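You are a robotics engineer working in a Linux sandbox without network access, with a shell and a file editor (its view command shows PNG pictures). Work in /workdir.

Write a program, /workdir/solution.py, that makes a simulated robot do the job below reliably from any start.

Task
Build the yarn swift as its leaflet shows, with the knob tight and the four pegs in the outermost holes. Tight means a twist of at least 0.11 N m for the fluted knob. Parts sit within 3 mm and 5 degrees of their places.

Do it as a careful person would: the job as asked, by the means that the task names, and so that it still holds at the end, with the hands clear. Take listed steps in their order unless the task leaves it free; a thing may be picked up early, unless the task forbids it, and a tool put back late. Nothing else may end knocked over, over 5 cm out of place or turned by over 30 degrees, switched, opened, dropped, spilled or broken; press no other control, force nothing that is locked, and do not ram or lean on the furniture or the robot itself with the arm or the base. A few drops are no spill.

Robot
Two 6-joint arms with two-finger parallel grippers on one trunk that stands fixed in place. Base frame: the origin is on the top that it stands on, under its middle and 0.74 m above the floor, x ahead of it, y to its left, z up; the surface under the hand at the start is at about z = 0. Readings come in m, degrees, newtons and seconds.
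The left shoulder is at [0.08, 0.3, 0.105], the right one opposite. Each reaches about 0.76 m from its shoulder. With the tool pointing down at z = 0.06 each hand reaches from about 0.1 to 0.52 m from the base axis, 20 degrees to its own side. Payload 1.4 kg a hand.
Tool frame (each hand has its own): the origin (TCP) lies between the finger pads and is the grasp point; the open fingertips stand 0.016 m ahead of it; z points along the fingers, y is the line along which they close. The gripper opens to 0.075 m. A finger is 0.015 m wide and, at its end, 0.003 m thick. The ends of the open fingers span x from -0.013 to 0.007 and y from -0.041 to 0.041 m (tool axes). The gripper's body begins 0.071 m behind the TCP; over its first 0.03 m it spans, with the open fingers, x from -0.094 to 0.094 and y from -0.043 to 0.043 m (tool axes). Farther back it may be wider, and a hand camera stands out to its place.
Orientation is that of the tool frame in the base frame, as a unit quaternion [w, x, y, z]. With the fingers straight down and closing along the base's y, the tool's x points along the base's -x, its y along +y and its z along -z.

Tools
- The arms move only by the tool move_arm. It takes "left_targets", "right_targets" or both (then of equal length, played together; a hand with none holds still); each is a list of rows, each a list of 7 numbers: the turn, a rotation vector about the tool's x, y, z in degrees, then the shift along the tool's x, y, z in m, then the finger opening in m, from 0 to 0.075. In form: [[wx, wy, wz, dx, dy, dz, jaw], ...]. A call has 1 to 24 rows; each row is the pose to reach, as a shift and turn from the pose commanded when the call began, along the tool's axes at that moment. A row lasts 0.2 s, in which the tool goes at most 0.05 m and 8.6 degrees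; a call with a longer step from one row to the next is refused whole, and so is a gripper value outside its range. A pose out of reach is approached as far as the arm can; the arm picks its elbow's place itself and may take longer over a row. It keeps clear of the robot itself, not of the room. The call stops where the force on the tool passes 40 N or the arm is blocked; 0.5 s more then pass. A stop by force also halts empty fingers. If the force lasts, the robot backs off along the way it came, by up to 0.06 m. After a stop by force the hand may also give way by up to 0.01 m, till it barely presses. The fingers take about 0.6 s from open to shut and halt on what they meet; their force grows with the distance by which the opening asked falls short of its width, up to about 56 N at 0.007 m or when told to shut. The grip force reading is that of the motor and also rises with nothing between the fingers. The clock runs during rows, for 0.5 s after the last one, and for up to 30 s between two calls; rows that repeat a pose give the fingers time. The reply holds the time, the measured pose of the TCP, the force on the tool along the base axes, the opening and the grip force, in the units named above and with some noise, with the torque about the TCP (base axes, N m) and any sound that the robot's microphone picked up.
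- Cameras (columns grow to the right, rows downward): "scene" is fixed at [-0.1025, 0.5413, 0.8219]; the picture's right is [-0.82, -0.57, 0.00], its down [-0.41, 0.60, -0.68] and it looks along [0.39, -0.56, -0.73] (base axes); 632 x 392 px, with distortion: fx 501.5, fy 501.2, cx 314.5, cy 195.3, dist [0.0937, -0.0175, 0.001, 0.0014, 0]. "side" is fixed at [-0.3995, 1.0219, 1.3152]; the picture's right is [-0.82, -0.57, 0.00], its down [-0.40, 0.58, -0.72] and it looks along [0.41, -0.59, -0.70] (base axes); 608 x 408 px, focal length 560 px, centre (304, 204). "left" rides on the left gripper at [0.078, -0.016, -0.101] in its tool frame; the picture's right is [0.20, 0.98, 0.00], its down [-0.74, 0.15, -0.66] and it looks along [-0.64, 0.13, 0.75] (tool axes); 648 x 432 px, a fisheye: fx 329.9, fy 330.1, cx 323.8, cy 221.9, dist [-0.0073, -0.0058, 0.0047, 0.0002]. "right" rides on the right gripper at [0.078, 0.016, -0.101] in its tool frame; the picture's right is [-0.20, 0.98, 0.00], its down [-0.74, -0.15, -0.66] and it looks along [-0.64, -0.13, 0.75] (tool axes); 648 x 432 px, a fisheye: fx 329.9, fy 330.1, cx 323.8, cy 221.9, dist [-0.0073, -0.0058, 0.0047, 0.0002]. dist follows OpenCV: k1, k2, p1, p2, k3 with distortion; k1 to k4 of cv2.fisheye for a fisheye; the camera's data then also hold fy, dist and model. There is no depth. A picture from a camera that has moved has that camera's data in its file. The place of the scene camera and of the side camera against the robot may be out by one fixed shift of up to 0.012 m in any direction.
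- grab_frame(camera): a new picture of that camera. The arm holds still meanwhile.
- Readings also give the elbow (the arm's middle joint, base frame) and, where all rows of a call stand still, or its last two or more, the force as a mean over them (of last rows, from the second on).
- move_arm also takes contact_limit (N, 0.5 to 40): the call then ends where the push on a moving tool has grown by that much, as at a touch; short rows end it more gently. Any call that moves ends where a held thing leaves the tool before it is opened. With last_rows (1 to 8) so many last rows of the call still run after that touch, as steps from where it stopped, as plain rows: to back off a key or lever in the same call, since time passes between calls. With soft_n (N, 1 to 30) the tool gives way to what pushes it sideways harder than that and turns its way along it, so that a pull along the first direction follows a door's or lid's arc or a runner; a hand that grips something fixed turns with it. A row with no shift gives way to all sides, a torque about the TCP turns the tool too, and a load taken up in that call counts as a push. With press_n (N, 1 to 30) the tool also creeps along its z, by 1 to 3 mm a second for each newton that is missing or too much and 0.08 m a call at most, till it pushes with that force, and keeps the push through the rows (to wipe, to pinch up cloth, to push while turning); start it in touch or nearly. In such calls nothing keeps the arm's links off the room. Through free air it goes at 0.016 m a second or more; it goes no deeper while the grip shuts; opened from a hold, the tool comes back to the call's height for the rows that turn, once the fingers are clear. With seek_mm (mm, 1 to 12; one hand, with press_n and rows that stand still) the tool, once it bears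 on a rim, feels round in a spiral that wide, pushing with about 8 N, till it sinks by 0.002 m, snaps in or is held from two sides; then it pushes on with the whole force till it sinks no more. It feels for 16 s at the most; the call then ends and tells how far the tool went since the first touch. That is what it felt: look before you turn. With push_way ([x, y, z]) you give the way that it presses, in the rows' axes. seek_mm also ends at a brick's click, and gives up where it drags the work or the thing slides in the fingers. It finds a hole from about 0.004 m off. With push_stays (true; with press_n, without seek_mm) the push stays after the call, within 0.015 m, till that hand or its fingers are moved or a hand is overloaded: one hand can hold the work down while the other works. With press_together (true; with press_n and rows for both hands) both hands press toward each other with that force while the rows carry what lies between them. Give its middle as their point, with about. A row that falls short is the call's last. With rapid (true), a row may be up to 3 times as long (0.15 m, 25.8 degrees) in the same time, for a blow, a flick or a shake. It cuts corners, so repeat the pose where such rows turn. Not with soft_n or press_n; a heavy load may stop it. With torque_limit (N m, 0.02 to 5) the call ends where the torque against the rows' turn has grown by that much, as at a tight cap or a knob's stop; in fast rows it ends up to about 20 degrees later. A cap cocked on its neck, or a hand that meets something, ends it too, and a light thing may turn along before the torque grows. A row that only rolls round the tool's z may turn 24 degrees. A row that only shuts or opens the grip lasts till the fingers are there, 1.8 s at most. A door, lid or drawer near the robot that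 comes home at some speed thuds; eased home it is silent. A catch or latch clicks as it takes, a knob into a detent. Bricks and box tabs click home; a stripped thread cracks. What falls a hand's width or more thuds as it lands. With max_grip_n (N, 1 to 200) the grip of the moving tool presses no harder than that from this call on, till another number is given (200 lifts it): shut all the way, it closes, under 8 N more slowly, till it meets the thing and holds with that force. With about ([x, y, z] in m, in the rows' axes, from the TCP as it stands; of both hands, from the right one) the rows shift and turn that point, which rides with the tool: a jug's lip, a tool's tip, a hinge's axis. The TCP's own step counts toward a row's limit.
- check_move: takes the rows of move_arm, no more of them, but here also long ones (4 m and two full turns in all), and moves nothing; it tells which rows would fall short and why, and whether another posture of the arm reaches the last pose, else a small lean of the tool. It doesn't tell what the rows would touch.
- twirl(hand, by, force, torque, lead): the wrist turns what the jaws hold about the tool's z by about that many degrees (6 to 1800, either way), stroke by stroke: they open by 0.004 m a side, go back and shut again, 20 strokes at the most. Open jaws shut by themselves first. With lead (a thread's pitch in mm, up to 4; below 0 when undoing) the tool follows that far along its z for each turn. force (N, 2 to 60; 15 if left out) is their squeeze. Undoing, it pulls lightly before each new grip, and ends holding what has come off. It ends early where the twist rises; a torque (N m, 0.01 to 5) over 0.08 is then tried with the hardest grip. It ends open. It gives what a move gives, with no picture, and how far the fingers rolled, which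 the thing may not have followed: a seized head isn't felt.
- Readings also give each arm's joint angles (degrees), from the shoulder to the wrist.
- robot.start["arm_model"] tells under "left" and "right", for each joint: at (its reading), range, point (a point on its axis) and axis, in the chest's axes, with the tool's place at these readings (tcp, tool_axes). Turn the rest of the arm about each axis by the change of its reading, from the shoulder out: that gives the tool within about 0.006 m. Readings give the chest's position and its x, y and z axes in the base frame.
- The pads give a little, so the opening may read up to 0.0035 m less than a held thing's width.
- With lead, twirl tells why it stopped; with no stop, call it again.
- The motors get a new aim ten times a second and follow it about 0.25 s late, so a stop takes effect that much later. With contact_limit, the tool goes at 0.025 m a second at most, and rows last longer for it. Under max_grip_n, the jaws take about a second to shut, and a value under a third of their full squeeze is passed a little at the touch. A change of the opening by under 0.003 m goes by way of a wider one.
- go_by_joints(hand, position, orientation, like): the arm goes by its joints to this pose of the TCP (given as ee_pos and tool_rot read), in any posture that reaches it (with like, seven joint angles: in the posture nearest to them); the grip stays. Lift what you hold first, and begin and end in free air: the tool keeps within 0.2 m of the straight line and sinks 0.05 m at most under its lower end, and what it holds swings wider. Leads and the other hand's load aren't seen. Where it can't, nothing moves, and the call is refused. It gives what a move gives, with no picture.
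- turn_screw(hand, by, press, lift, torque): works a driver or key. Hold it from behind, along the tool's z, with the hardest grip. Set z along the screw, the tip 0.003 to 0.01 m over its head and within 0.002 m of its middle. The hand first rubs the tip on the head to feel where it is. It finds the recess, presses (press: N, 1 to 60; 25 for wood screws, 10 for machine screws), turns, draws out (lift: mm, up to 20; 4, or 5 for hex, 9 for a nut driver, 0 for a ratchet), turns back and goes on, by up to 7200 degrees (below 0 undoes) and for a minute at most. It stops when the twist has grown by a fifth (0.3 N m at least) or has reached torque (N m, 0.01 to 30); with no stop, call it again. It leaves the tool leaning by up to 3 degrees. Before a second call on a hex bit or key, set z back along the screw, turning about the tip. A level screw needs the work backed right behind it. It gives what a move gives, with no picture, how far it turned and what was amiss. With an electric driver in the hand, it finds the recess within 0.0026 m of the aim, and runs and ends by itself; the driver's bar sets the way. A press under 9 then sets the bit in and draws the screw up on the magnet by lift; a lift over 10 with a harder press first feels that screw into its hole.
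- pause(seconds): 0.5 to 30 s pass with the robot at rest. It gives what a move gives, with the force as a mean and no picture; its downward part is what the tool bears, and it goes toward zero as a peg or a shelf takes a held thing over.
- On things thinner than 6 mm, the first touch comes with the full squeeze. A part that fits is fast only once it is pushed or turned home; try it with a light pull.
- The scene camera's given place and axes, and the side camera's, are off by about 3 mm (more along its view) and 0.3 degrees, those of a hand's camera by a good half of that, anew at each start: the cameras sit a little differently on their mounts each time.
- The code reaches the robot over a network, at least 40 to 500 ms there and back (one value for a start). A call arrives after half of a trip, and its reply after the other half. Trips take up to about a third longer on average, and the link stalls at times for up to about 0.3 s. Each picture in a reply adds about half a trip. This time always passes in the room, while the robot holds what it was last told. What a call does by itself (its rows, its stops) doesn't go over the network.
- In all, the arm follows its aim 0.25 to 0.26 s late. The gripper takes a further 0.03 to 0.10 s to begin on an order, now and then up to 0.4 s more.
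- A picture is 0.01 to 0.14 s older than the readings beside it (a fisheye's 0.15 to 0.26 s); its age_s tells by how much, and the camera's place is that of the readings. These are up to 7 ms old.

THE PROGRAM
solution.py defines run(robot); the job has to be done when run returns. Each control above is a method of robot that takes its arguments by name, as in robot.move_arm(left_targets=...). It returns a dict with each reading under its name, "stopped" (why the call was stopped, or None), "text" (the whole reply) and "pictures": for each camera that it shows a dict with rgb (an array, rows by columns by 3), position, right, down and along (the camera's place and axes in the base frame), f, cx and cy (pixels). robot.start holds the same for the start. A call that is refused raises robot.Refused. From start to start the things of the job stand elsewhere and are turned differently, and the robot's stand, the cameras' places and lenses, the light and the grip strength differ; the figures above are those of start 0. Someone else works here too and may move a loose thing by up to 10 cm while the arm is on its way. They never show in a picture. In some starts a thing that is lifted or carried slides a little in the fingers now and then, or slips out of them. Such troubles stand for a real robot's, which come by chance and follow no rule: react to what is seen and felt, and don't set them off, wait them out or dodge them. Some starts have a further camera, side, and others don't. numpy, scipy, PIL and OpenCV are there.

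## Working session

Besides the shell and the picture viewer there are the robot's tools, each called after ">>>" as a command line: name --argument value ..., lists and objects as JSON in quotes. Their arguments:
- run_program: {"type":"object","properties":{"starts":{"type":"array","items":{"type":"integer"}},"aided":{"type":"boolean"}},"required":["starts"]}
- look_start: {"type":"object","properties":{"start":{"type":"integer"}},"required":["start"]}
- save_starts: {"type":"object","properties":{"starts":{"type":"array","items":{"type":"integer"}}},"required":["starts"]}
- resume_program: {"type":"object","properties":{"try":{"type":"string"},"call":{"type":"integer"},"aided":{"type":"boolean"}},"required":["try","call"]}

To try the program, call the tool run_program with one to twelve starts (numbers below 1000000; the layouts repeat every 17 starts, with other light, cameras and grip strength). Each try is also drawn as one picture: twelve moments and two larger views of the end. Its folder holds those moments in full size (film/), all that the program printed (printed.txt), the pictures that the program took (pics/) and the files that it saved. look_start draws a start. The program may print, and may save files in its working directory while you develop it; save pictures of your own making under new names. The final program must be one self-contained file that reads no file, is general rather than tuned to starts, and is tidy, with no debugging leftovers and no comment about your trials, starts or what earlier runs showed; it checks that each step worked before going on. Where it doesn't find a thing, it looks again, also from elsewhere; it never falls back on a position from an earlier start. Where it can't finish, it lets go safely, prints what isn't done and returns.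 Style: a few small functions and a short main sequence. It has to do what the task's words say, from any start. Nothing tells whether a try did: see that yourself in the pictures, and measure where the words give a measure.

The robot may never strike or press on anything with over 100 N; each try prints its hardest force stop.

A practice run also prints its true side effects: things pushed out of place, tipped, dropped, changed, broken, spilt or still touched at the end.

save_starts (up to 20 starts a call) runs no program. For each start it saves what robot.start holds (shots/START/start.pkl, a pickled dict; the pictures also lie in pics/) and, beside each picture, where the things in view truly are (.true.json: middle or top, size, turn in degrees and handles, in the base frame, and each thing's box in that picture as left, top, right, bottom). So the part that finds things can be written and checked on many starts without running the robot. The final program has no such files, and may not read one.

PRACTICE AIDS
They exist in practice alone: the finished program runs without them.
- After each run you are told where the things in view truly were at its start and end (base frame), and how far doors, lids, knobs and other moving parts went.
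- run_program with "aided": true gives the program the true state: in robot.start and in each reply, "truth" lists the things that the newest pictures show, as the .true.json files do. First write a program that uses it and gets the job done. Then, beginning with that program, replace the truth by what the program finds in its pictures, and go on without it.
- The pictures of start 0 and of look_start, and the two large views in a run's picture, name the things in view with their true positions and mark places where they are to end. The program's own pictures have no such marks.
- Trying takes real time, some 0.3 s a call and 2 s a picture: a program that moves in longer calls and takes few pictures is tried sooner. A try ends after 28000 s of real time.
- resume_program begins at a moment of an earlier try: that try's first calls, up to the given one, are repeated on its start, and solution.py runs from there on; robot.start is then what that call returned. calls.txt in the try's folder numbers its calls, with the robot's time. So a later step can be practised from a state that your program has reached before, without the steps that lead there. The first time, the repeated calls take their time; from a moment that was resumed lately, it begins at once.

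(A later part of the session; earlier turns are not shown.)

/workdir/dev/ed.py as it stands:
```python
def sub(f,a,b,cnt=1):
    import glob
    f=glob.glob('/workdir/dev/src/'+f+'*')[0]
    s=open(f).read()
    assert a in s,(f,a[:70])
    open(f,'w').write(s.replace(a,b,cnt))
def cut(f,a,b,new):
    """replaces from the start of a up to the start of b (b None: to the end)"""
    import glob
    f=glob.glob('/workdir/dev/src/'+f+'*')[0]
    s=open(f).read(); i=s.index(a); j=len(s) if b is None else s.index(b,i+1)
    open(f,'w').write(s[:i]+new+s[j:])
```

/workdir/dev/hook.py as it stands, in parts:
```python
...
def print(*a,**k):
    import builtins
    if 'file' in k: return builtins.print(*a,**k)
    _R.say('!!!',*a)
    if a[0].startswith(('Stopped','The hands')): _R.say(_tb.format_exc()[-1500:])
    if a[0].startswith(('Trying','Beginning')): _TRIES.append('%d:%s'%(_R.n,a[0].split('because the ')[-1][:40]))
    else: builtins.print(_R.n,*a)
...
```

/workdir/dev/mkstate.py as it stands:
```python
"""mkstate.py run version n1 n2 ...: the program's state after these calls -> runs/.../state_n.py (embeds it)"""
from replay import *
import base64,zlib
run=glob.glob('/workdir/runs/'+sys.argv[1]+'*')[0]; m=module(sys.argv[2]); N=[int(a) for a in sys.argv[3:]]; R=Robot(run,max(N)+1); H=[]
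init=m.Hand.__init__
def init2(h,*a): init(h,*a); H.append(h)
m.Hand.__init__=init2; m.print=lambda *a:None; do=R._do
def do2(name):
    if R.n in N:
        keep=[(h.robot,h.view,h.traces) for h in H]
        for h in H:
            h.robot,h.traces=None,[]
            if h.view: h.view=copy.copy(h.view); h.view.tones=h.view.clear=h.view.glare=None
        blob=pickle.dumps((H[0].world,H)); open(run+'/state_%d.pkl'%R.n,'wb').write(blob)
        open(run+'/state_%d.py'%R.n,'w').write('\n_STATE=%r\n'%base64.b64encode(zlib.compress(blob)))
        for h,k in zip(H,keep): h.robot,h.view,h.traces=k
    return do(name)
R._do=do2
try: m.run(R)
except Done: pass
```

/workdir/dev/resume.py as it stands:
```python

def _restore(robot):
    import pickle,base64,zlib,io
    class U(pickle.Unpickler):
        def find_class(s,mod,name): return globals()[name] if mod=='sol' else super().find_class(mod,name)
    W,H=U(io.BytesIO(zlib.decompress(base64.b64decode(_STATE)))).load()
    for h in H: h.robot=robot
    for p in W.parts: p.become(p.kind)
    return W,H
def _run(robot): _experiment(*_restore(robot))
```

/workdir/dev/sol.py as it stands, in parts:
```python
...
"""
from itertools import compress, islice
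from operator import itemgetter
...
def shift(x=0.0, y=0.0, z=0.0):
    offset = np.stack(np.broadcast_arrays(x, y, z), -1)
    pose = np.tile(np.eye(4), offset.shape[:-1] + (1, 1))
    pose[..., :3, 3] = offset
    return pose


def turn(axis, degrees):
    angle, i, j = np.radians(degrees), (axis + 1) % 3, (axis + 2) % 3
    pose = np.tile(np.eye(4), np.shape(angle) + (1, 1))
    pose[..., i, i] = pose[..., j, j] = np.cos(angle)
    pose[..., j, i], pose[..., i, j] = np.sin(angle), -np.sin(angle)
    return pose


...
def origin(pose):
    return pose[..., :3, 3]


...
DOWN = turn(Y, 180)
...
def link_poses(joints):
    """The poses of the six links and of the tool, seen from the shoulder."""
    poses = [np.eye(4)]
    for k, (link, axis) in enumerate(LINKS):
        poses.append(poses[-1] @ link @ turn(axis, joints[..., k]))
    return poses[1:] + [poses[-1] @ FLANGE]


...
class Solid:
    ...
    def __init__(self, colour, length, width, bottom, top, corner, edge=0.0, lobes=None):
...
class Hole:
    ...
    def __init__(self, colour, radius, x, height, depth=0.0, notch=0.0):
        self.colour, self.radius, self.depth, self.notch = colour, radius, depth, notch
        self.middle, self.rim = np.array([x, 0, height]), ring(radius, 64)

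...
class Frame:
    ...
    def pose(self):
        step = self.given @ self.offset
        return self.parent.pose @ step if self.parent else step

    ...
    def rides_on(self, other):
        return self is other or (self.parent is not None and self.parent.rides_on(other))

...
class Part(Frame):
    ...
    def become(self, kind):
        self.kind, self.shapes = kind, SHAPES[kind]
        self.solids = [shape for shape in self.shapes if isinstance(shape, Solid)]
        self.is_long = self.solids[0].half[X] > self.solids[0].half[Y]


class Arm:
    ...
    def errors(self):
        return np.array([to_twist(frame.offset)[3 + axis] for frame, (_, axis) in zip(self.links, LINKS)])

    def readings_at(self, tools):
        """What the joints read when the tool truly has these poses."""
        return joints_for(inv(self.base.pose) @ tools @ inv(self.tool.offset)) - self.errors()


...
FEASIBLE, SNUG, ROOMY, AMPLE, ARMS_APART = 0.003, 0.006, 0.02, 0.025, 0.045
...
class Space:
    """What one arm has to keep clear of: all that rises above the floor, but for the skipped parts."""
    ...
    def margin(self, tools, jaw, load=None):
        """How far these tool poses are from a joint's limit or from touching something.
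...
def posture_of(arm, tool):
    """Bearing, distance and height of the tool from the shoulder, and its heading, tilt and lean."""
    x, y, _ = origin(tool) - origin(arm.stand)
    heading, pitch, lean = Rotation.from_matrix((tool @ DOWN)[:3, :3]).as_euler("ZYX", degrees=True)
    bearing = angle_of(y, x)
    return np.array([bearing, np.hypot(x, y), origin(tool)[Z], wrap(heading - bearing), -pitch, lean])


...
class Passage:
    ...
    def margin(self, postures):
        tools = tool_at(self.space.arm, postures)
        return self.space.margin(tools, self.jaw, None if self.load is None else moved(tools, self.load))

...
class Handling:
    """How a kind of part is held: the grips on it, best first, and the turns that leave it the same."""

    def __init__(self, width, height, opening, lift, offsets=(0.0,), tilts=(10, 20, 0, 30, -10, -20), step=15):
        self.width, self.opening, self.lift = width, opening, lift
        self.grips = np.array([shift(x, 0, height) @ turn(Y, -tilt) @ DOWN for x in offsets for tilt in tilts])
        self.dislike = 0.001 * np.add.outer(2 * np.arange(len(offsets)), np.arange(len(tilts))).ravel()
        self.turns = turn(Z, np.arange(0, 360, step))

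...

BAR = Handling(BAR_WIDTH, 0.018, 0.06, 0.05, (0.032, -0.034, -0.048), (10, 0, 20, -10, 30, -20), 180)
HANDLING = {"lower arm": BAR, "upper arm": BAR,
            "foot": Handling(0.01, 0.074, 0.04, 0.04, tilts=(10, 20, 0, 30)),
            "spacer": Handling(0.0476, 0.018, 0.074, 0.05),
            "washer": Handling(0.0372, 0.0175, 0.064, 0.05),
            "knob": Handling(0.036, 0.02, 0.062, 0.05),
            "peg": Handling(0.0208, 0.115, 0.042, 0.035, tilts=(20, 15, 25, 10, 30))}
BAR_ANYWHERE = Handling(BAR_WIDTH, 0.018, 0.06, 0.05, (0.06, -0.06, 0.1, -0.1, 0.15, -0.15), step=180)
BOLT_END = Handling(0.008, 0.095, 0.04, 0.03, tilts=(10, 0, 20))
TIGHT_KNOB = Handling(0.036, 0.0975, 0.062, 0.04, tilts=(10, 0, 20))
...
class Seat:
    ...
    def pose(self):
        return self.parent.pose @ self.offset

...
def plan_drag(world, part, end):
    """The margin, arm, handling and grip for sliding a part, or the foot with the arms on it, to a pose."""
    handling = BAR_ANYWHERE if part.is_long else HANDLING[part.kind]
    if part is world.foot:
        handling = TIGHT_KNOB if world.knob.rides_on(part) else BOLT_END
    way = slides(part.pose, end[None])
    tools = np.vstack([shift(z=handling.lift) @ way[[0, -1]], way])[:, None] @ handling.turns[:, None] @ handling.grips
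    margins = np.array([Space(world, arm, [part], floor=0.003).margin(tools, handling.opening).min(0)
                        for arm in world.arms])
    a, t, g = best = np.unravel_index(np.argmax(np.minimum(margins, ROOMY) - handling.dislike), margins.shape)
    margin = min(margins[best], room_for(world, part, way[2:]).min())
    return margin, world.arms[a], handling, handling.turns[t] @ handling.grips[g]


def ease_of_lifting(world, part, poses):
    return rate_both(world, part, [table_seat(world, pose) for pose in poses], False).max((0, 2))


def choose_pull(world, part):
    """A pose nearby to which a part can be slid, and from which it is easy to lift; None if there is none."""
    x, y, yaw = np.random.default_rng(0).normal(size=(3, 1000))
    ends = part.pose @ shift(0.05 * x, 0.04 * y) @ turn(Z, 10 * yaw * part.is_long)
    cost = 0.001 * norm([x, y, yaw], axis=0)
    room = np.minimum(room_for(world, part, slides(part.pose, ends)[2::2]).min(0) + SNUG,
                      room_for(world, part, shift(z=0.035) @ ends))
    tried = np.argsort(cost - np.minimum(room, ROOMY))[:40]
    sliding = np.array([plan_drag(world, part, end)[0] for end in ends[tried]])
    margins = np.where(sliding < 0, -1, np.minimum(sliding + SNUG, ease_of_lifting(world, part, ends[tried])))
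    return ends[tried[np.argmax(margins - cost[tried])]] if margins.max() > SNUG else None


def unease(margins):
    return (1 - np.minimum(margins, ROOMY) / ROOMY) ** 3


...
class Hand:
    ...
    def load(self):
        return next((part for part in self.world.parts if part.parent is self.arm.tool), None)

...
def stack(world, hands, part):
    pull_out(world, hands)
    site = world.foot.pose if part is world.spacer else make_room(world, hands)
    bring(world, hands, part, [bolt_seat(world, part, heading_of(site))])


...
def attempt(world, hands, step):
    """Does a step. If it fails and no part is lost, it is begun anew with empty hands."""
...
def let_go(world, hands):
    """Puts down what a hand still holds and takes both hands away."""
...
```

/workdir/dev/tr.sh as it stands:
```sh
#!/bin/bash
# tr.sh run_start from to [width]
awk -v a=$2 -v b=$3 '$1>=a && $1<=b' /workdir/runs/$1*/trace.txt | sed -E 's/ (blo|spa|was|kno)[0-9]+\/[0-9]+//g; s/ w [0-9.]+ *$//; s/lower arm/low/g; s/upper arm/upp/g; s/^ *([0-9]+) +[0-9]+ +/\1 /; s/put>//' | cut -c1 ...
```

```bash
cd /workdir/dev; ./tr.sh 028_start79 26 60 250; cat src/20_filter.py; ./tr.sh 023_start60 172 182 200
```

```text
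26 r survey 7 tcp [230.6 -300.3 209.3] lag [0.3 -0.2 -0.0 0.1 -0.3 0.4] miss [0.6 -0.3 -0.7]
28 r survey 9 tcp [231.0 -300.7 210.6] lag [0.0 -0.2 0.3 0.0 0.2 0.0] miss [1.0 -0.7 0.6]
28 FIND foot True 12 [0.98] [228.4 -1.2 -0.0]
28 FIND low True 12 [0.94] [417.3 286.3 -0.0]
28 FIND upp True 12 [0.95] [414.5 -220.9 -0.1]
28 FIND block True 12 [0.98] [385.6 148.7 0.1]
28 FIND spacer True 12 [0.78 0.48 0.39 0.27 0.25 0.46 0.24 0.23 0.27] [193.5 -212.4 0.0]
28 FIND washer True 12 [0.82 0.36 0.40 0.38 0.38 0.26 0.41 0.47 0.15] [206.2 -134.9 0.0]
28 FIND knob True 12 [0.96] [503.1 -159.8 -0.0]
28 === PICK spacer right [193.4 -212.6 -0.0] posture [33.26 0.16 0.02 71.40 9.99 0.01]
29 l pick>travel>park 11 tcp [142.7 447.6 200.6] lag [-0.6 0.1 0.2 -0.2 -0.0 -0.5] miss [-2.3 0.4 0.6]
30 r pick>travel 17 tcp [193.5 -213.5 69.4] lag [0.3 0.4 0.1 -0.3 0.1 -0.1] miss [0.2 -1.0 1.4]
31 LOOK pick foo84/40 upp92/57 spacer err [47.8 53.2 -0.0] tilt 0.0/0
31 FIND spacer False 1 [0.53 0.13 0.20 0.17 0.40 0.24 0.28 0.30 0.06] [193.8 -212.8 -0.0]
32 r search>travel 13 tcp [193.3 -212.3 128.6] lag [-0.4 -0.3 -0.4 0.2 0.1 -0.0] miss [-0.8 0.6 -2.2]
33 LOOK pick>search foo90/40 low100/45 upp100/65 peg100/24 spacer err [47.8 53.3 -0.0] tilt 0.0/0
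33 FIND spacer True 2 [0.68 0.26 0.11 0.16 0.17 0.41 0.26 0.21 0.05] [146.2 -268.3 0.0]
33 !!! Trying again, because the spacer had to be looked for.
34 r recover>set_jaw 3 tcp [193.9 -212.3 128.7] lag [-0.4 -0.3 -0.3 0.2 0.1 -0.0] miss [-0.7 0.6 -2.1]
34 !!! Beginning the step anew, because no hand can bring the spacer to its place.
34 !!! Beginning the step anew, because no hand can bring the spacer to its place.
34 !!! Stopped, because no hand can bring the spacer to its place. Not done: the spacer, the low, the upp, the washer, the knob, the pegs.
34 Traceback (most recent call last):
35 r park 17 tcp [143.6 -444.7 200.2] lag [-0.1 0.4 0.0 -0.5 -0.1 0.3] miss [-1.1 2.3 0.4]
35 !!! retries 3 33:spacer had to be looked for. 34:Beginning the step anew, because no hand 34:Beginning the step anew, because no hand calls 35 sim 117 real 240


# ---------------------------------------------------------------- what is known about the poses

def spread(x=0.0, y=0.0, z=0.0, rx=0.0, ry=0.0, rz=0.0):
    """Standard deviations of a pose along and about its own axes, given in mm and degrees."""
    return np.array([x / 1000, y / 1000, z / 1000, rx, ry, rz])


class Belief:
    """An error-state Kalman filter over a tree of frames."""

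    SIZE = 6 * 32

    def __init__(self):
        self.frames, self.covariance = [], np.zeros((self.SIZE, self.SIZE))

    def save(self):
        return self.covariance.copy(), [(frame.parent, frame.offset) for frame in self.frames]

    def restore(self, saved, correction=None):
        self.covariance = saved[0].copy()
        for frame, (parent, offset) in zip(self.frames, saved[1]):
            frame.parent, frame.offset = parent, offset
            if correction is not None and correction[frame.rows].any():
                frame.offset = offset @ from_twist(correction[frame.rows])

    def posterior(self, information):
        covariance = np.linalg.solve(np.eye(self.SIZE) + self.covariance @ information, self.covariance)
        return (covariance + covariance.T) / 2

    def observe(self, frame, reference, pose, deviation):
        """Takes in that the frame has this pose in the reference; a deviation of 0 leaves it open."""
        weight = np.where(deviation > 0, 1 / np.maximum(deviation, 1e-9) ** 2, 0)
        rows = inv(adjoint(frame.pose)) @ (frame.jacobian() - reference.jacobian())
        miss = to_twist(inv(frame.pose) @ reference.pose @ pose)
        self.covariance = self.posterior(rows.T * weight @ rows)
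        self.restore(self.save(), self.covariance @ (rows.T * weight @ miss))


class Frame:
    """A pose in the tree: that of its parent, then a given step, then an uncertain offset."""

    def __init__(self, belief, parent, given=np.eye(4), deviation=spread()):
        self.belief, self.given = belief, given
        self.rows = slice(6 * len(belief.frames), 6 * len(belief.frames) + 6)
        belief.frames.append(self)
        self.reset(parent, np.eye(4), deviation)

    @property
    def pose(self):
        step = self.given @ self.offset
        return self.parent.pose @ step if self.parent else step

    def jacobian(self):
        matrix = self.parent.jacobian() if self.parent else np.zeros((6, Belief.SIZE))
        matrix[:, self.rows] = adjoint(self.pose)
        return matrix

    def rides_on(self, other):
        return self is other or (self.parent is not None and self.parent.rides_on(other))

    def reset(self, parent, offset, deviation):
        self.parent, self.offset = parent, offset
        self.loosen(deviation, keep=0.0)

    def loosen(self, deviation, keep=1.0):
        covariance = self.belief.covariance
        covariance[self.rows] *= keep
        covariance[:, self.rows] *= keep
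        covariance[self.rows, self.rows] += np.diag(deviation ** 2)

    def jostle(self, deviation):
        """Like loosen, but along and about the axes of the parent."""
        change = inv(adjoint(self.offset)) * deviation
        self.belief.covariance[self.rows, self.rows] += change @ change.T

    def attach(self, parent):
        """Changes the parent and keeps the pose and all that is known about it."""
        change = np.eye(Belief.SIZE)
        change[self.rows] = inv(adjoint(self.pose)) @ (self.jacobian() - parent.jacobian())
        self.belief.covariance = change @ self.belief.covariance @ change.T
        self.offset, self.parent = inv(parent.pose) @ self.pose, parent


class Part(Frame):
    """A part of the kit. It has no parent as long as its place is not known."""

    def __init__(self, belief, kind):
        super().__init__(belief, None)
        self.become(kind)

    def become(self, kind):
        self.kind, self.shapes = kind, SHAPES[kind]
        self.solids = [shape for shape in self.shapes if isinstance(shape, Solid)]
        self.is_long = self.solids[0].half[X] > self.solids[0].half[Y]


class Arm:
    """The model of one robot arm, with the errors of its base, its joints and its camera."""

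    PLAY = spread(0.7, 0.7, 0.7, 0.2, 0.2, 0.2)

    def __init__(self, table, name, start):
        belief, self.name, self.side = table.belief, name, 1 if name == "left" else -1
        self.stand = shift(0.06, 0.3 * self.side, 0.105)
        self.park = np.array([0, 0.17, 0.2, 0, 30, 0])
        self.base = link = Frame(belief, table, self.stand, spread(13, 6, 7, 0.5, 1, 0.4))
        self.links = []
        for (_, axis), error in zip(LINKS, (0.5, 0.7, 0.8, 3, 2, 2.5)):
            link = Frame(belief, link, deviation=error * np.eye(6)[3 + axis])
            self.links.append(link)
        self.tool = Frame(belief, link, FLANGE, self.PLAY)
        tool = self.read_tool(start)
        self.mount = inv(tool) @ camera_pose(start["pictures"][name])
        self.camera = Frame(belief, self.tool, self.mount, spread(1.5, 1.5, 1.5, 0.25, 0.25, 0.25))
        self.joints = joints_for(inv(self.stand) @ tool)
        self.note(tool)
        belief.observe(self.tool, table, tool, spread(4, 4, 4))

    def read_tool(self, reply):
        w, x, y, z = reply[self.name + "_tool_rot"]
        return pose_of(reply[self.name + "_ee_pos"], Rotation.from_quat([x, y, z, w]).as_matrix())

    def note(self, read_tool):
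        self.latest = read_tool
        self.take(read_tool)

    def take(self, read_tool):
        """Follows a reading. The farther the arm has gone, the less is known of its play."""
        joints = joints_for(inv(self.stand) @ read_tool)
        keep = 0.99 * np.exp(-norm(joints - self.joints) / 25)
        self.joints = joints
        for frame, (link, axis), angle in zip(self.links, LINKS, joints):
            frame.given = link @ turn(axis, angle)
        self.tool.offset = from_twist(keep * to_twist(self.tool.offset))
        self.tool.loosen(np.sqrt(1 - keep ** 2) * self.PLAY, keep)

    def errors(self):
        return np.array([to_twist(frame.offset)[3 + axis] for frame, (_, axis) in zip(self.links, LINKS)])

    def readings_at(self, tools):
        """What the joints read when the tool truly has these poses."""
        return joints_for(inv(self.base.pose) @ tools @ inv(self.tool.offset)) - self.errors()


def camera_pose(picture):
    axes = np.array([picture["right"], picture["down"], picture["along"]]).T
    return pose_of(picture["position"], Rotation.from_matrix(axes).as_matrix())
172 l  3 tcp [350.8 215.7 86.1] lag [-0.0 0.1 0.0 -0.0 -0.0 0.0] miss [-0.1 -0.1 0.1]
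173 l set_jaw 3 tcp [350.7 215.5 86.1] lag [-0.0 0.2 0.0 -0.0 -0.1 0.1] miss [-0.2 -0.3 0.1]
174 l rise 5 tcp [350.5 216.7 121.3] lag [-0.1 -0.1 -0.4 0.2 -0.1 -0.1] miss [-0.6 0.9 -2.6]
175 LOOK check_seat foo93/40 low99/98 upp97/40 peg100/40 peg100/63 peg99/67 peg100/65 washer err [0.9 -0.7 0.1] tilt 0.8/0 foot err [1.0 -1.1 -0.1] tilt 0.2/0
175 === PICK knob left [223.3 266.3 -0.6] posture [-11.64 0.17 0.02 44.79 19.91 0.00]
176 l pick>travel 12 tcp [224.3 267.5 69.8] lag [-0.7 0.2 0.0 0.3 0.6 -0.6] miss [1.2 0.3 0.5]
177 LOOK pick foo21/40 low98/60 upp90/54 peg100/27 peg100/31 peg100/34 knob err [93.3 -12.7 -0.6] tilt 0.1/0
177 FIND knob True 1 [0.89] [130.4 276.9 -0.0]
177 !!! Trying again, because the knob is not where it was.
178 l recover>set_jaw 3 tcp [224.2 268.0 69.3] lag [-0.6 0.1 0.1 0.2 0.5 -0.4] miss [1.2 0.3 0.5]
179 l recover>rise 3 tcp [222.8 268.3 77.9] lag [-0.0 0.1 -0.4 0.1 0.0 -0.1] miss [-1.4 0.4 -1.5]
179 !!! Stopped, because no hand can bring the knob to its place. Not done: the knob, tightening the knob, the pegs.
180 l park 9 tcp [145.3 446.3 200.5] lag [0.6 0.2 -0.1 0.0 -0.7 0.9] miss [0.0 -0.6 0.2]
180 !!! retries 1 177:knob is not where it was. calls 180 sim 271 real 498
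```

```bash
cd /workdir/dev; export OMP_NUM_THREADS=1 OPENBLAS_NUM_THREADS=1; cat build.py; (python mkstate.py 028_start79 versions/v06.py 34 & python mkstate.py 023_start60 versions/v03.py 179; wait); ls -la ../runs/028_start79/state* ../runs/023_start60/state*; ls -la versions; cat exp_step.py
```

```text
import glob,sys
src=''.join(open(f).read() for f in sorted(glob.glob('/workdir/dev/src/*.py')))
open('/workdir/dev/sol.py','w').write(src)
if len(sys.argv)>1:
    extra=''.join(open(f if f[0]=='/' else '/workdir/dev/'+f).read() for f in sys.argv[1:] if f!='clean')
    open('/workdir/solution.py','w').write(src+extra)
print(len(src.split('\n')),'lines')
-rw-r--r-- 1 agent agent 2339671 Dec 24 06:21 ../runs/023_start60/state_179.pkl
-rw-r--r-- 1 agent agent 1219820 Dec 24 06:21 ../runs/023_start60/state_179.py
-rw-r--r-- 1 agent agent 2339396 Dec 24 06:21 ../runs/028_start79/state_34.pkl
-rw-r--r-- 1 agent agent 1130244 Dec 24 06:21 ../runs/028_start79/state_34.py
total 700
drwxr-xr-x 2 agent agent  4096 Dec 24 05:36 .
drwxr-xr-x 4 agent agent  4096 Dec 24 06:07 ..
-rw-r--r-- 1 agent agent 74423 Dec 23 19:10 v01.py
-rw-r--r-- 1 agent agent 83967 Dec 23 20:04 v02.py
-rw-r--r-- 1 agent agent 79803 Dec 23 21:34 v02b.py
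-rw-r--r-- 1 agent agent 83171 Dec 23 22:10 v03.py
-rw-r--r-- 1 agent agent 91803 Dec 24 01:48 v04.py
-rw-r--r-- 1 agent agent 93044 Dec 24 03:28 v05.py
-rw-r--r-- 1 agent agent 93273 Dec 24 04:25 v06.py
-rw-r--r-- 1 agent agent 93268 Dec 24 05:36 v07.py


def run(robot):
    import pickle
    world = World(robot.start); hand = Hand(robot, world, world.arms[0]); arm = hand.arm; out = []
    hand.jaw = 0.0
    def note(tag):
        out.append((tag, hand.command.copy(), arm.joints.copy(), origin(link_poses(hand.command)[-1]), origin(link_poses(arm.joints)[-1])))
    for posture in ([-5, 0.45, 0.18, 9, 30, 0], [-20, 0.25, 0.18, 25, 20, 0]):
        goal = tool_at(arm, posture)
        for rows in (2, 12, 0):
            hand.pass_by([np.add(posture, [5, -0.03, 0.03, 0, 0, 0])]); hand.pass_by([posture]); note('arrive')
            for k in range(15):
                if rows: hand.send(np.tile(hand.command, (rows, 1)))
                else: hand.send(arm.readings_at(shift(z=np.array([0.003, 0.003, 0, 0])) @ goal))
                note('h')
    pickle.dump(out, open('steps.pkl', 'wb'))
    hand.jaw = 0.06; hand.pass_by([[-20, 0.25, 0.22, 0, 10, 0]])
    rng = np.random.default_rng(0); res = []
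    while len(res) < 900:
        near_trunk = len(res) % 3 == 2
        p = np.array([rng.uniform(-100, -60), rng.uniform(0.15, 0.34), 0, 0, 0, 0] if near_trunk else [rng.uniform(-80, 40), rng.uniform(0.08, 0.19), 0, 0, 0, 0])
        p[2:] = rng.uniform([0.018, -110, -20, -3], [0.22, 110, 32, 3])
        j = joints_for(inv(arm.stand) @ tool_at(arm, p))
        if np.isnan(j).any() or (j < JOINT_LOW).any() or (j > JOINT_HIGH).any(): continue
        m = Space(world, arm).margin(tool_at(arm, p)[None], 0.06)[0]
        if m < -0.012 or (m > 0.0249 and rng.random() < 0.8): continue
        mid = p.copy(); mid[1] = 0.25 if not near_trunk else p[1]; mid[0] = p[0] + 30 * near_trunk
        steps = inv(link_poses(hand.command)[-1]) @ inv(arm.stand) @ tool_at(arm, [mid, p])
        r = robot.check_move(left_targets=[[*np.roll(to_twist(s), 3).tolist(), 0.06] for s in steps])
        res.append((p, r['text']))
    pickle.dump((robot.start, res), open('probe.pkl', 'wb'))
```

```bash
cd /workdir/dev; export OMP_NUM_THREADS=1 OPENBLAS_NUM_THREADS=1; cat > t_st.py <<'E'
from off import *
import sol
for f,kind in (('028_start79/state_34','spacer'),('023_start60/state_179','knob')):
    W,H=pickle.load(open(f'/workdir/runs/{f}.pkl','rb'))
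    for p in W.parts: p.become(p.kind)
    part=getattr(W,kind); print(f,origin(part.pose),[origin(a.base.pose) for a in W.arms],[a.errors() for a in W.arms])
    print('ease',ease_of_lifting(W,part,part.pose[None]))
    t=time.time(); end=choose_pull(W,part); print('pull',None if end is None else (origin(end),plan_drag(W,part,end)[0]),time.time()-t)
    for lean in (0,10,15,20,25):
        tilts=(10,0,-10,-20,-30,-40); leans=(lean,-lean)
        grips=np.array([shift(0,0,0.02+0.0004*lean)@turn(Y,-t)@turn(X,l)@DOWN for t in tilts for l in leans]); turns=turn(Z,np.arange(0,360,15))
        tools=shift(z=np.array([0,0.03]))[:,None,None]@part.pose@turns[:,None]@grips
        for arm in W.arms:
            m=Space(W,arm,[part],floor=0.003).margin(tools,HANDLING[kind].opening).min(0); t,g=np.unravel_index(m.argmax(),m.shape)
            T=tools[0,t,g]; read=arm.stand@link_poses(arm.readings_at(T))[-1]
            print(lean,arm.name,'%.4f'%m.max(),posture_of(arm,T),posture_of(arm,read))
E
python t_st.py
```

```text
028_start79/state_34 [ 0.1462 -0.2683  0.    ] [array([0.0614, 0.2988, 0.1019]), array([ 0.0673, -0.3044,  0.1015])] [array([ 0.0259,  0.519 , -0.146 ,  0.5372,  0.1824,  2.0656]), array([-0.1148,  0.7099, -0.2124,  1.8252,  2.2387, -1.513 ])]
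ease [0.0023]
pull (array([ 0.1565, -0.2674,  0.    ]), np.float64(0.0024367320113568205)) 4.949918270111084
0 left -0.0087 [-81.37     0.5748   0.02   125.8129 -40.0223  -0.0165] [-81.6163   0.576    0.0265 128.8094 -41.4226   1.9617]
0 right 0.0043 [ 20.191    0.0919   0.02   -35.7589 -40.0002  -0.0335] [ 20.958    0.0869   0.0162 -37.9794 -38.4029  -3.0527]
10 left -0.0129 [-81.3699   0.5748   0.024  110.8084 -40.0183 -10.0235] [-81.6255   0.5761   0.0307 113.4525 -41.7691  -8.565 ]
10 right 0.0118 [ 20.1919   0.0919   0.024  -35.7476 -20.0002 -10.0273] [ 20.9677   0.0905   0.0218 -37.441  -17.8503 -11.7028]
15 left -0.0132 [-81.3699   0.5748   0.026   95.8049 -40.013  -15.0289] [-81.6422   0.5763   0.0326  98.1173 -41.8316 -14.0853]
15 right 0.0132 [ 20.1923   0.0919   0.026  -35.7603 -40.0002 -15.0335] [ 21.1474   0.0883   0.0223 -37.527  -37.9161 -17.2477]
20 left -0.0140 [-81.3698   0.5748   0.028   95.8048 -40.013  -20.0289] [-81.6354   0.5761   0.0348  98.0214 -41.9996 -19.1272]
20 right 0.0148 [ 20.1928   0.0919   0.028  -35.754  -30.0002 -20.0296] [ 21.2522   0.0899   0.0249 -37.3154 -27.6802 -21.5818]
25 left -0.0135 [-81.3698   0.5748   0.03    50.8277  10.0064 -25.0252] [-81.8109   0.5764   0.0371  53.2565   8.514  -26.7566]
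25 right 0.0170 [ 20.1932   0.0919   0.03   -20.744  -10.0068 -25.0251] [ 22.5664   0.0933   0.0288 -23.5414  -7.4535 -25.6199]
023_start60/state_179 [ 0.1304  0.2769 -0.    ] [array([0.0533, 0.3021, 0.104 ]), array([ 0.0695, -0.3007,  0.0993])] [array([-0.1303,  1.0354, -0.5245, -1.3215,  0.0586, -2.7156]), array([ 0.1872,  0.1781, -0.5438,  3.0737, -1.401 ,  1.2769])]
ease [0.0008]
pull (array([ 0.1385,  0.2755, -0.    ]), np.float64(0.0009211885326896666)) 3.729442834854126
0 left 0.0009 [-18.132    0.0741   0.02    52.1241 -10.0141   0.0074] [-19.6931   0.0726   0.0216  51.1087 -11.5488   0.1292]
0 right -0.0059 [  83.0394    0.5812    0.02   -124.0584  -40.0107   -0.0154] [  83.9523    0.5865    0.0318 -121.6568  -42.877     3.2955]
10 left 0.0066 [-18.1316   0.0741   0.024   37.1237 -20.0155  10.0036] [-18.2403   0.073    0.0278  34.5807 -22.1087   9.3362]
10 right -0.0146 [  83.0393    0.5812    0.024  -124.0583  -40.0107    9.9846] [  84.0276    0.5855    0.0371 -121.5371  -42.599    13.2487]
15 left 0.0106 [-18.1314   0.0741   0.026   37.1229 -10.0155  15.0034] [-17.5938   0.0725   0.0291  34.0715 -12.3219  14.9688]
15 right -0.0143 [  83.0392    0.5812    0.026  -124.0552  -30.0107   14.9864] [  84.0821    0.5869    0.0388 -122.351   -32.6161   17.4825]
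20 left 0.0113 [-18.1312   0.0741   0.028   37.1233 -20.0155  20.0036] [-17.5678   0.0733   0.0326  34.0775 -22.5526  19.4834]
20 right -0.0135 [  83.0392    0.5812    0.028  -124.0526  -20.0107   19.9875] [  84.1385    0.588     0.0402 -122.9611  -22.6371   21.8992]
25 left 0.0126 [-18.1311   0.0741   0.03    37.1232 -20.0155  25.0036] [-17.2915   0.0735   0.0351  33.9183 -22.7622  24.563 ]
25 right -0.0138 [ 83.0391   0.5812   0.03   115.9489 -39.9845 -25.0044] [ 84.2678   0.588    0.0406 114.1022 -39.4065 -28.2957]
```

```bash
cd /workdir/dev; export OMP_NUM_THREADS=1 OPENBLAS_NUM_THREADS=1; python - <<'E'
from ed import *
cut('50','    def __init__(self, width, height, opening, lift,','        self.turns = turn(Z','''    def __init__(self, width, height, opening, lift, offsets=(0.0,), tilts=(10, 20, 0, 30, -10, -20), leans=(0,),
                 step=15):
        self.width, self.opening, self.lift = width, opening, lift
        self.grips = np.array([shift(x, 0, height) @ turn(Y, -tilt) @ turn(X, lean) @ DOWN
                               for x, lean in product(offsets, leans) for tilt in tilts])
        self.dislike = 0.001 * np.add.outer(2 * np.arange(len(offsets) * len(leans)), np.arange(len(tilts))).ravel()
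''')
sub('10','from itertools import compress, islice','from itertools import compress, islice, product')
sub('50','(10, 0, 20, -10, 30, -20), 180)','(10, 0, 20, -10, 30, -20), step=180)')
sub('50','''BOLT_END = Handling''','''SLIDING = {"lower arm": BAR_ANYWHERE, "upper arm": BAR_ANYWHERE,
           "spacer": Handling(0.0476, 0.023, 0.068, 0.035, leans=(0, 12, -12)),
           "washer": Handling(0.0372, 0.0185, 0.058, 0.035, leans=(0, 6, -6)),
           "knob": Handling(0.036, 0.023, 0.056, 0.035, leans=(0, 12, -12))}
BOLT_END = Handling''')
sub('50','''    handling = BAR_ANYWHERE if part.is_long else HANDLING[part.kind]
    if part is world.foot:
        handling = TIGHT_KNOB if world.knob.rides_on(part) else BOLT_END
''','''    handling = SLIDING.get(part.kind, TIGHT_KNOB if world.knob.rides_on(part) else BOLT_END)
''')
E
python build.py; python t_st.py | grep -E "ease|pull"; grep -n "dislike" src/*.py
```

```text
1972 lines
ease [0.0023]
pull (array([ 0.1629, -0.2577,  0.    ]), np.float64(0.01124154595283472)) 11.168283224105835
ease [0.0008]
pull (array([ 0.1491,  0.268 , -0.    ]), np.float64(0.006092142987031361)) 10.004446983337402
src/50_plan.py:224:        self.dislike = 0.001 * np.add.outer(2 * np.arange(len(offsets) * len(leans)), np.arange(len(tilts))).ravel()
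src/50_plan.py:359:        score -= self.handling.dislike[:len(self.grips), None, None]
src/50_plan.py:426:    a, t, g = best = np.unravel_index(np.argmax(np.minimum(margins, ROOMY) - handling.dislike), margins.shape)
```

```bash
cd /workdir/dev; export OMP_NUM_THREADS=1 OPENBLAS_NUM_THREADS=1; python - <<'E'
from ed import *
cut('50','    margins = np.where(sliding < 0, -1,','\n\ndef unease','''    lifting = ease_of_lifting(world, part, ends[tried])
    margins = np.where(sliding < 0, -1, np.minimum(sliding + SNUG, lifting))
    return ends[tried[np.argmax(margins + 0.3 * lifting - cost[tried])]] if margins.max() > SNUG else None
''')
E
python build.py; python t_st.py | grep -E "ease|pull"; cat > exp_near.py <<'E'

def _experiment(W,H):
    hands={h.arm:h for h in H}
    for h in H: h.parked=False
    part=W.knob if W.spacer.rides_on(W.foot) else W.spacer
    try: attempt(W,hands,lambda w,h: stack(w,h,part)); print('done')
    except Trouble as e: print('Stopped',e)
    let_go(W,hands)
E
python build.py hook.py resume.py /workdir/runs/028_start79/state_34.py exp_near.py; ls ../runs/028_start79; sed -n 30,37p ../runs/028_start79/calls.txt | cut -c1-150
```

```text
1973 lines
ease [0.0023]
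pull (array([ 0.1661, -0.2572,  0.    ]), np.float64(0.01124154595283472)) 11.41816234588623
ease [0.0008]
pull (array([ 0.1565,  0.2666, -0.    ]), np.float64(0.006092142987031361)) 8.515630960464478
1973 lines
calls.txt
film
film.png
log.pkl
pics
printed.txt
solution.py
state_34.pkl
state_34.py
trace.txt
30 80.8 s move_arm
31 81.2 s grab_frame
32 87.4 s move_arm
33 87.8 s grab_frame
34 91.5 s move_arm
35 116.9 s move_arm
```

>>> resume_program --try "runs/028_start79" --call 34 --aided true

```text
start 79: the program ran to its end; ended at 179 s after 48 calls; force stops 0; side effects: none; picture: runs/031_start79/film.png
truly, at the start (base frame, m): swift foot middle [0.227, 0.0, 0.045], turned 176.0 degrees; thick spacer middle [0.194, -0.211, 0.011], turned 31.0 degrees; nylon washer middle [0.206, -0.134, 0.004], turned 72.0 degrees; lower swift arm middle [0.417, 0.286, 0.01], turned 4.0 degrees; upper swift arm middle [0.414, -0.219, 0.01], turned -96.0 degrees; swift peg middle [0.319, 0.139, 0.072], turned -82.0 degrees; swift peg middle [0.363, 0.145, 0.072], turned -82.0 degrees; swift peg middle [0.408, 0.152, 0.072], turned -82.0 degrees; swift peg middle [0.452, 0.159, 0.072], turned -82.0 degrees; fluted knob middle [0.504, -0.158, 0.013], turned -52.0 degrees; tulip bloom middle [0.4, 0.45, 0.02], turned -90.0 degrees; peg block middle [0.386, 0.149, 0.012], turned -82.0 degrees; tulip bloom middle [0.3, 0.45, 0.02], turned -90.0 degrees; tulip bloom middle [0.35, 0.525, 0.02], turned -90.0 degrees; tulip bloom middle [0.45, 0.525, 0.02], turned -90.0 degrees; tulip bloom middle [0.25, 0.525, 0.02], turned -90.0 degrees
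truly, at the end (base frame, m): swift foot middle [0.227, 0.0, 0.045], turned 176.0 degrees; thick spacer middle [0.227, -0.001, 0.037], turned 26.0 degrees; nylon washer middle [0.206, -0.134, 0.004], turned 72.0 degrees; lower swift arm middle [0.417, 0.286, 0.01], turned 4.0 degrees; upper swift arm middle [0.414, -0.219, 0.01], turned -96.0 degrees; swift peg middle [0.319, 0.139, 0.072], turned -82.0 degrees; swift peg middle [0.363, 0.145, 0.072], turned -82.0 degrees; swift peg middle [0.408, 0.152, 0.072], turned -82.0 degrees; swift peg middle [0.452, 0.159, 0.072], turned -82.0 degrees; fluted knob middle [0.504, -0.158, 0.013], turned -52.0 degrees; tulip bloom middle [0.25, 0.525, 0.02], turned -90.0 degrees; tulip bloom middle [0.3, 0.45, 0.02], turned -90.0 degrees; tulip bloom middle [0.35, 0.525, 0.02], turned -90.0 degrees; tulip bloom middle [0.4, 0.45, 0.02], turned -90.0 degrees; soil pad middle [0.245, 0.75, 0.026], turned -90.0 degrees; tulip bloom middle [0.45, 0.525, 0.02], turned -90.0 degrees
47 done
48 retries 0 calls 48 sim 179 real 102
```

```bash
cd /workdir/dev; ./tr.sh 031_start79 0 48 230; python build.py hook.py resume.py /workdir/runs/023_start60/state_179.py exp_near.py
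```

```text
0 === DRAG spacer [146.2 -268.3 0.0] by [19.7 11.2 0.0 -0.0 0.0 0.0]
1 l drag>travel>park 4 tcp [173.3 499.5 199.9] lag [-0.4 0.2 -0.1 0.0 -0.0 -0.2] miss [-1.7 0.4 -0.0]
2 r drag>drag>travel 10 tcp [145.5 -268.1 57.3] lag [-0.1 0.0 -0.2 0.2 -0.2 0.3] miss [-0.4 0.3 -0.8]
3 LOOK drag>drag upp100/40 spacer err [-0.1 -2.1 0.0] tilt 0.0/0
4 r drag>drag>settle 3 tcp [145.3 -267.8 47.3] lag [-0.0 0.1 -0.2 0.2 -0.2 0.3] miss [-0.6 0.4 -0.7]
5 LOOK drag>drag upp100/40 spacer err [0.0 -2.0 0.0] tilt 0.0/0
6 r drag>drag>settle 4 tcp [146.1 -267.8 23.4] lag [0.1 0.2 0.0 -0.0 -0.2 0.3] miss [0.2 0.3 0.5]
7 r drag>drag>set_jaw 3 tcp [146.7 -267.7 22.7] lag [0.3 0.1 -0.0 0.3 -0.3 0.4] miss [0.8 0.4 -0.2]
8 r drag>drag 6 tcp [165.4 -257.1 25.0] lag [-0.1 -0.2 -0.4 0.5 -0.1 0.1] miss [-0.7 0.2 -2.0]
9 r drag>drag 3 tcp [165.9 -256.9 24.5] lag [0.0 -0.0 -0.1 0.2 -0.0 0.1] miss [0.5 0.2 -0.5]
10 r drag>drag>set_jaw 3 tcp [165.9 -257.9 24.1] lag [0.2 -0.4 -0.0 0.2 0.2 0.1] miss [0.5 -0.8 -0.9]
11 r drag>drag>rise 5 tcp [164.7 -257.4 59.5] lag [-0.3 -0.1 0.1 -0.3 -0.1 -0.2] miss [-1.1 0.6 0.4]
12 LOOK drag>drag upp97/48 spacer err [0.8 -2.2 0.0] tilt 0.0/0
12 === PICK spacer right [164.8 -260.2 0.0] posture [20.78 0.11 0.02 -51.11 -10.00 -0.00]
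13 r pick>travel 6 tcp [165.9 -260.0 68.0] lag [-0.3 -0.1 0.2 0.2 0.2 -0.1] miss [1.4 0.1 0.1]
14 LOOK pick foo80/40 upp100/49 spacer err [0.8 -1.8 0.0] tilt 0.0/0
15 r pick>settle 4 tcp [166.1 -260.9 44.8] lag [0.4 -0.0 0.5 -0.3 0.1 0.3] miss [1.5 -1.2 1.8]
16 LOOK pick foo100/22 upp100/46 spacer err [0.9 -1.7 0.0] tilt 0.0/0
17 r pick>settle 4 tcp [165.7 -262.1 19.4] lag [0.9 0.3 0.2 -0.3 0.1 0.8] miss [0.8 -2.5 1.4]
18 r pick>settle 4 tcp [165.5 -261.6 19.6] lag [0.7 0.2 0.3 -0.4 0.1 0.7] miss [0.6 -2.0 1.6]
19 r pick>settle 4 tcp [164.7 -259.8 18.1] lag [0.5 0.3 0.0 -0.2 0.1 0.6] miss [-0.2 -0.1 0.1]
20 r pick>set_jaw 3 tcp [164.8 -258.7 18.0] lag [0.0 0.4 0.0 -0.1 0.1 0.2] miss [0.0 1.0 -0.0]
21 r pick>settle 6 tcp [163.0 -259.4 65.1] lag [0.2 0.5 -0.7 0.3 0.2 0.4] miss [-1.8 0.3 -2.9]
22 LOOK pick foo84/40 upp95/49 spa*90/40  inhand [-2.9 0.0 17.8] spacer err [0.5 -1.4 0.2] tilt 0.5/0
22 === PUT spacer right [230.8 0.9 26.3] posture [60.42 0.35 0.04 -89.73 -9.18 -0.02]
23 r travel 17 tcp [230.0 0.4 123.0] lag [0.4 0.4 -0.5 0.3 0.3 0.6] miss [-0.3 -0.6 -1.0]
24 LOOK align foo100/40 low100/9 upp100/10 spa*100/40 peg100/44 peg100/35 peg100/7 peg100/26  inhand [-2.9 0.2 17.4] off [3.7 0.8 77.3] spacer err [0.6 -0.5 -0.4] tilt 0.4/1 foot err [0.9 -0.3 0.4] tilt 0.1/0
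25 r align>settle 3 tcp [227.0 -0.4 111.6] lag [0.4 -0.5 0.4 -0.6 0.1 0.6] miss [-0.6 -0.1 -2.5]
26 r align>settle 4 tcp [226.6 1.1 110.7] lag [0.2 -0.5 0.1 -0.1 0.1 0.5] miss [-1.2 1.4 -3.3]
27 r align>settle 4 tcp [226.8 0.8 113.0] lag [0.0 -0.5 0.3 -0.3 0.3 -0.1] miss [-0.9 1.1 -1.0]
28 r align>settle 4 tcp [227.5 1.2 114.0] lag [-0.0 -0.7 0.6 -0.3 0.3 -0.0] miss [-0.1 1.5 0.0]
29 r align>settle 4 tcp [227.0 -0.1 112.5] lag [-0.0 -0.5 0.1 0.0 0.3 0.0] miss [-0.6 0.3 -1.5]
30 LOOK align foo100/40 spa*100/40 peg100/40 peg100/36 peg100/6 peg100/22  inhand [-2.9 0.1 17.4] off [-1.6 0.4 68.2] spacer err [0.4 0.2 -0.4] tilt 0.3/1 foot err [1.0 -0.2 0.4] tilt 0.1/0
31 r align>settle 3 tcp [226.2 0.2 112.3] lag [-0.2 -0.6 0.2 -0.1 0.2 -0.1] miss [-1.7 0.5 -1.7]
32 r align>settle 4 tcp [226.6 0.3 113.7] lag [-0.1 -0.7 0.6 -0.5 0.2 0.1] miss [-1.3 0.6 -0.3]
33 r align>settle 4 tcp [227.3 -0.7 113.0] lag [0.0 -0.5 0.1 -0.1 0.1 0.1] miss [-0.6 -0.4 -1.1]
34 r slide_down 4 tcp [227.3 -1.9 98.9] lag [0.2 -0.1 -0.2 -0.0 0.1 -0.0] miss [-0.5 -1.7 -0.2]
35 LOOK slide_down foo99/40 spa*100/40 peg100/40 peg100/34 peg100/6 peg100/17  inhand [-2.9 0.1 17.4] off [-0.7 -1.7 54.4] spacer err [1.4 0.2 -0.2] tilt 0.2/1 foot err [1.1 -0.1 0.4] tilt 0.1/0
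36 r slide_down 4 tcp [228.1 -0.8 86.8] lag [0.1 0.2 -0.0 0.1 0.1 0.5] miss [0.1 -0.7 2.3]
37 LOOK slide_down foo100/40 spa*96/40 peg100/40 peg100/32 peg100/6 peg100/15  inhand [-2.8 0.1 17.6] off [-0.3 -0.4 42.3] spacer err [0.8 0.3 -1.2] tilt 0.9/1 foot err [1.2 -0.1 0.5] tilt 0.1/0
38 r slide_down 4 tcp [226.3 0.2 73.9] lag [-0.1 0.3 -0.5 0.5 -0.1 0.3] miss [-1.8 0.3 1.3]
39 LOOK slide_down foo100/40 spa*93/40 peg100/40 peg100/27 peg100/5 peg100/11  inhand [-3.0 0.2 17.5] off [0.1 -0.4 29.4] spacer err [1.1 0.3 -1.0] tilt 1.0/1 foot err [1.1 -0.1 0.5] tilt 0.1/0
40 r slide_down 5 tcp [228.4 -0.3 60.6] lag [0.2 0.2 -0.4 0.6 0.0 0.1] miss [0.6 -0.3 0.8]
41 LOOK slide_down foo100/40 spa*93/40 peg100/40 peg100/21 peg100/5 peg100/6  inhand [-3.0 0.1 17.4] off [0.1 -0.3 16.0] spacer err [1.2 0.5 -1.5] tilt 0.7/1 foot err [1.2 -0.0 0.5] tilt 0.1/0
42 r slide_down 5 tcp [227.8 -0.6 43.2] lag [0.2 0.3 -0.2 0.2 0.1 -0.0] miss [-0.0 -0.8 1.9]
43 LOOK slide_down foo100/40 spa*62/40 peg100/25 peg100/13 peg100/4 GUESS [-1 1 -6 2 3 -0] inhand [-4.3 -0.1 19.3] off [0.6 -1.3 -3.5] spacer err [1.9 -0.5 -2.9] tilt 1.2/1 foot err [1.2 0.0 0.6] tilt 0.1/0
44 r  3 tcp [227.7 -0.6 43.1] lag [0.0 -0.2 0.0 0.2 0.1 0.2] miss [-0.0 0.0 0.3]
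45 r set_jaw 3 tcp [227.8 -0.7 43.1] lag [0.1 -0.2 0.0 0.2 0.1 0.2] miss [1.0 -0.0 -1.2]
46 r rise 8 tcp [227.7 -1.1 121.0] lag [0.0 -0.2 -0.3 0.1 0.1 -0.0] miss [-0.1 -0.8 -2.7]
47 LOOK check_seat foo100/40 low100/11 upp100/18 peg100/40 peg100/34 peg100/6 peg100/24 spacer err [0.6 0.7 -0.1] tilt 0.8/0 foot err [1.0 -0.1 0.6] tilt 0.1/0
47 !!! done
48 r park 21 tcp [178.1 -498.9 201.2] lag [-1.1 -0.3 0.3 0.0 0.7 -0.9] miss [3.6 0.0 0.5]
48 !!! retries 0 calls 48 sim 179 real 102
1973 lines
```

>>> resume_program --try "runs/023_start60" --call 179 --aided true

```text
start 60: the program ran to its end; ended at 324 s after 14 calls; force stops 0; side effects: none; picture: runs/032_start60/film.png
truly, at the start (base frame, m): swift foot middle [0.384, 0.199, 0.045], turned -97.0 degrees; thick spacer middle [0.165, 0.17, 0.011], turned -151.0 degrees; nylon washer middle [0.316, 0.022, 0.004], turned 84.0 degrees; lower swift arm middle [0.45, 0.531, 0.01], turned 12.0 degrees; upper swift arm middle [0.256, -0.139, 0.01], turned -18.0 degrees; swift peg middle [0.332, 0.372, 0.072], turned -99.0 degrees; swift peg middle [0.376, 0.365, 0.072], turned -99.0 degrees; swift peg middle [0.421, 0.358, 0.072], turned -99.0 degrees; swift peg middle [0.465, 0.351, 0.072], turned -99.0 degrees; fluted knob middle [0.222, 0.267, 0.013], turned -161.0 degrees; tulip bloom middle [0.3, 0.65, 0.02], turned -90.0 degrees; tulip bloom middle [0.25, 0.725, 0.02], turned -90.0 degrees; tulip bloom middle [0.35, 0.725, 0.02], turned -90.0 degrees; tulip bloom middle [0.4, 0.65, 0.02], turned -90.0 degrees; tulip bloom middle [0.45, 0.725, 0.02], turned -90.0 degrees; peg block middle [0.399, 0.361, 0.012], turned -99.0 degrees
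truly, at the end (base frame, m): swift foot middle [0.351, 0.216, 0.045], turned -93.0 degrees; nylon washer middle [0.351, 0.216, 0.072], turned 84.0 degrees; lower swift arm middle [0.351, 0.216, 0.058], turned 37.0 degrees; upper swift arm middle [0.351, 0.216, 0.058], turned -53.0 degrees; swift peg middle [0.332, 0.372, 0.072], turned -99.0 degrees; swift peg middle [0.376, 0.365, 0.072], turned -99.0 degrees; swift peg middle [0.421, 0.358, 0.072], turned -99.0 degrees; swift peg middle [0.465, 0.351, 0.072], turned -99.0 degrees; fluted knob middle [0.13, 0.279, 0.013], turned -163.0 degrees; tulip bloom middle [0.3, 0.65, 0.02], turned -90.0 degrees; tulip bloom middle [0.25, 0.725, 0.02], turned -90.0 degrees; peg block middle [0.399, 0.361, 0.012], turned -99.0 degrees; tulip bloom middle [0.4, 0.65, 0.02], turned -90.0 degrees; tulip bloom middle [0.35, 0.725, 0.02], turned -90.0 degrees; tulip bloom middle [0.45, 0.725, 0.02], turned -90.0 degrees
13 Stopped the left arm was stopped (left hand out of reach, approached as far as the arm can)
14 retries 2 5:left arm was stopped (left hand out of r 9:left arm was stopped (left hand out of r calls 14 sim 324 real 74
```

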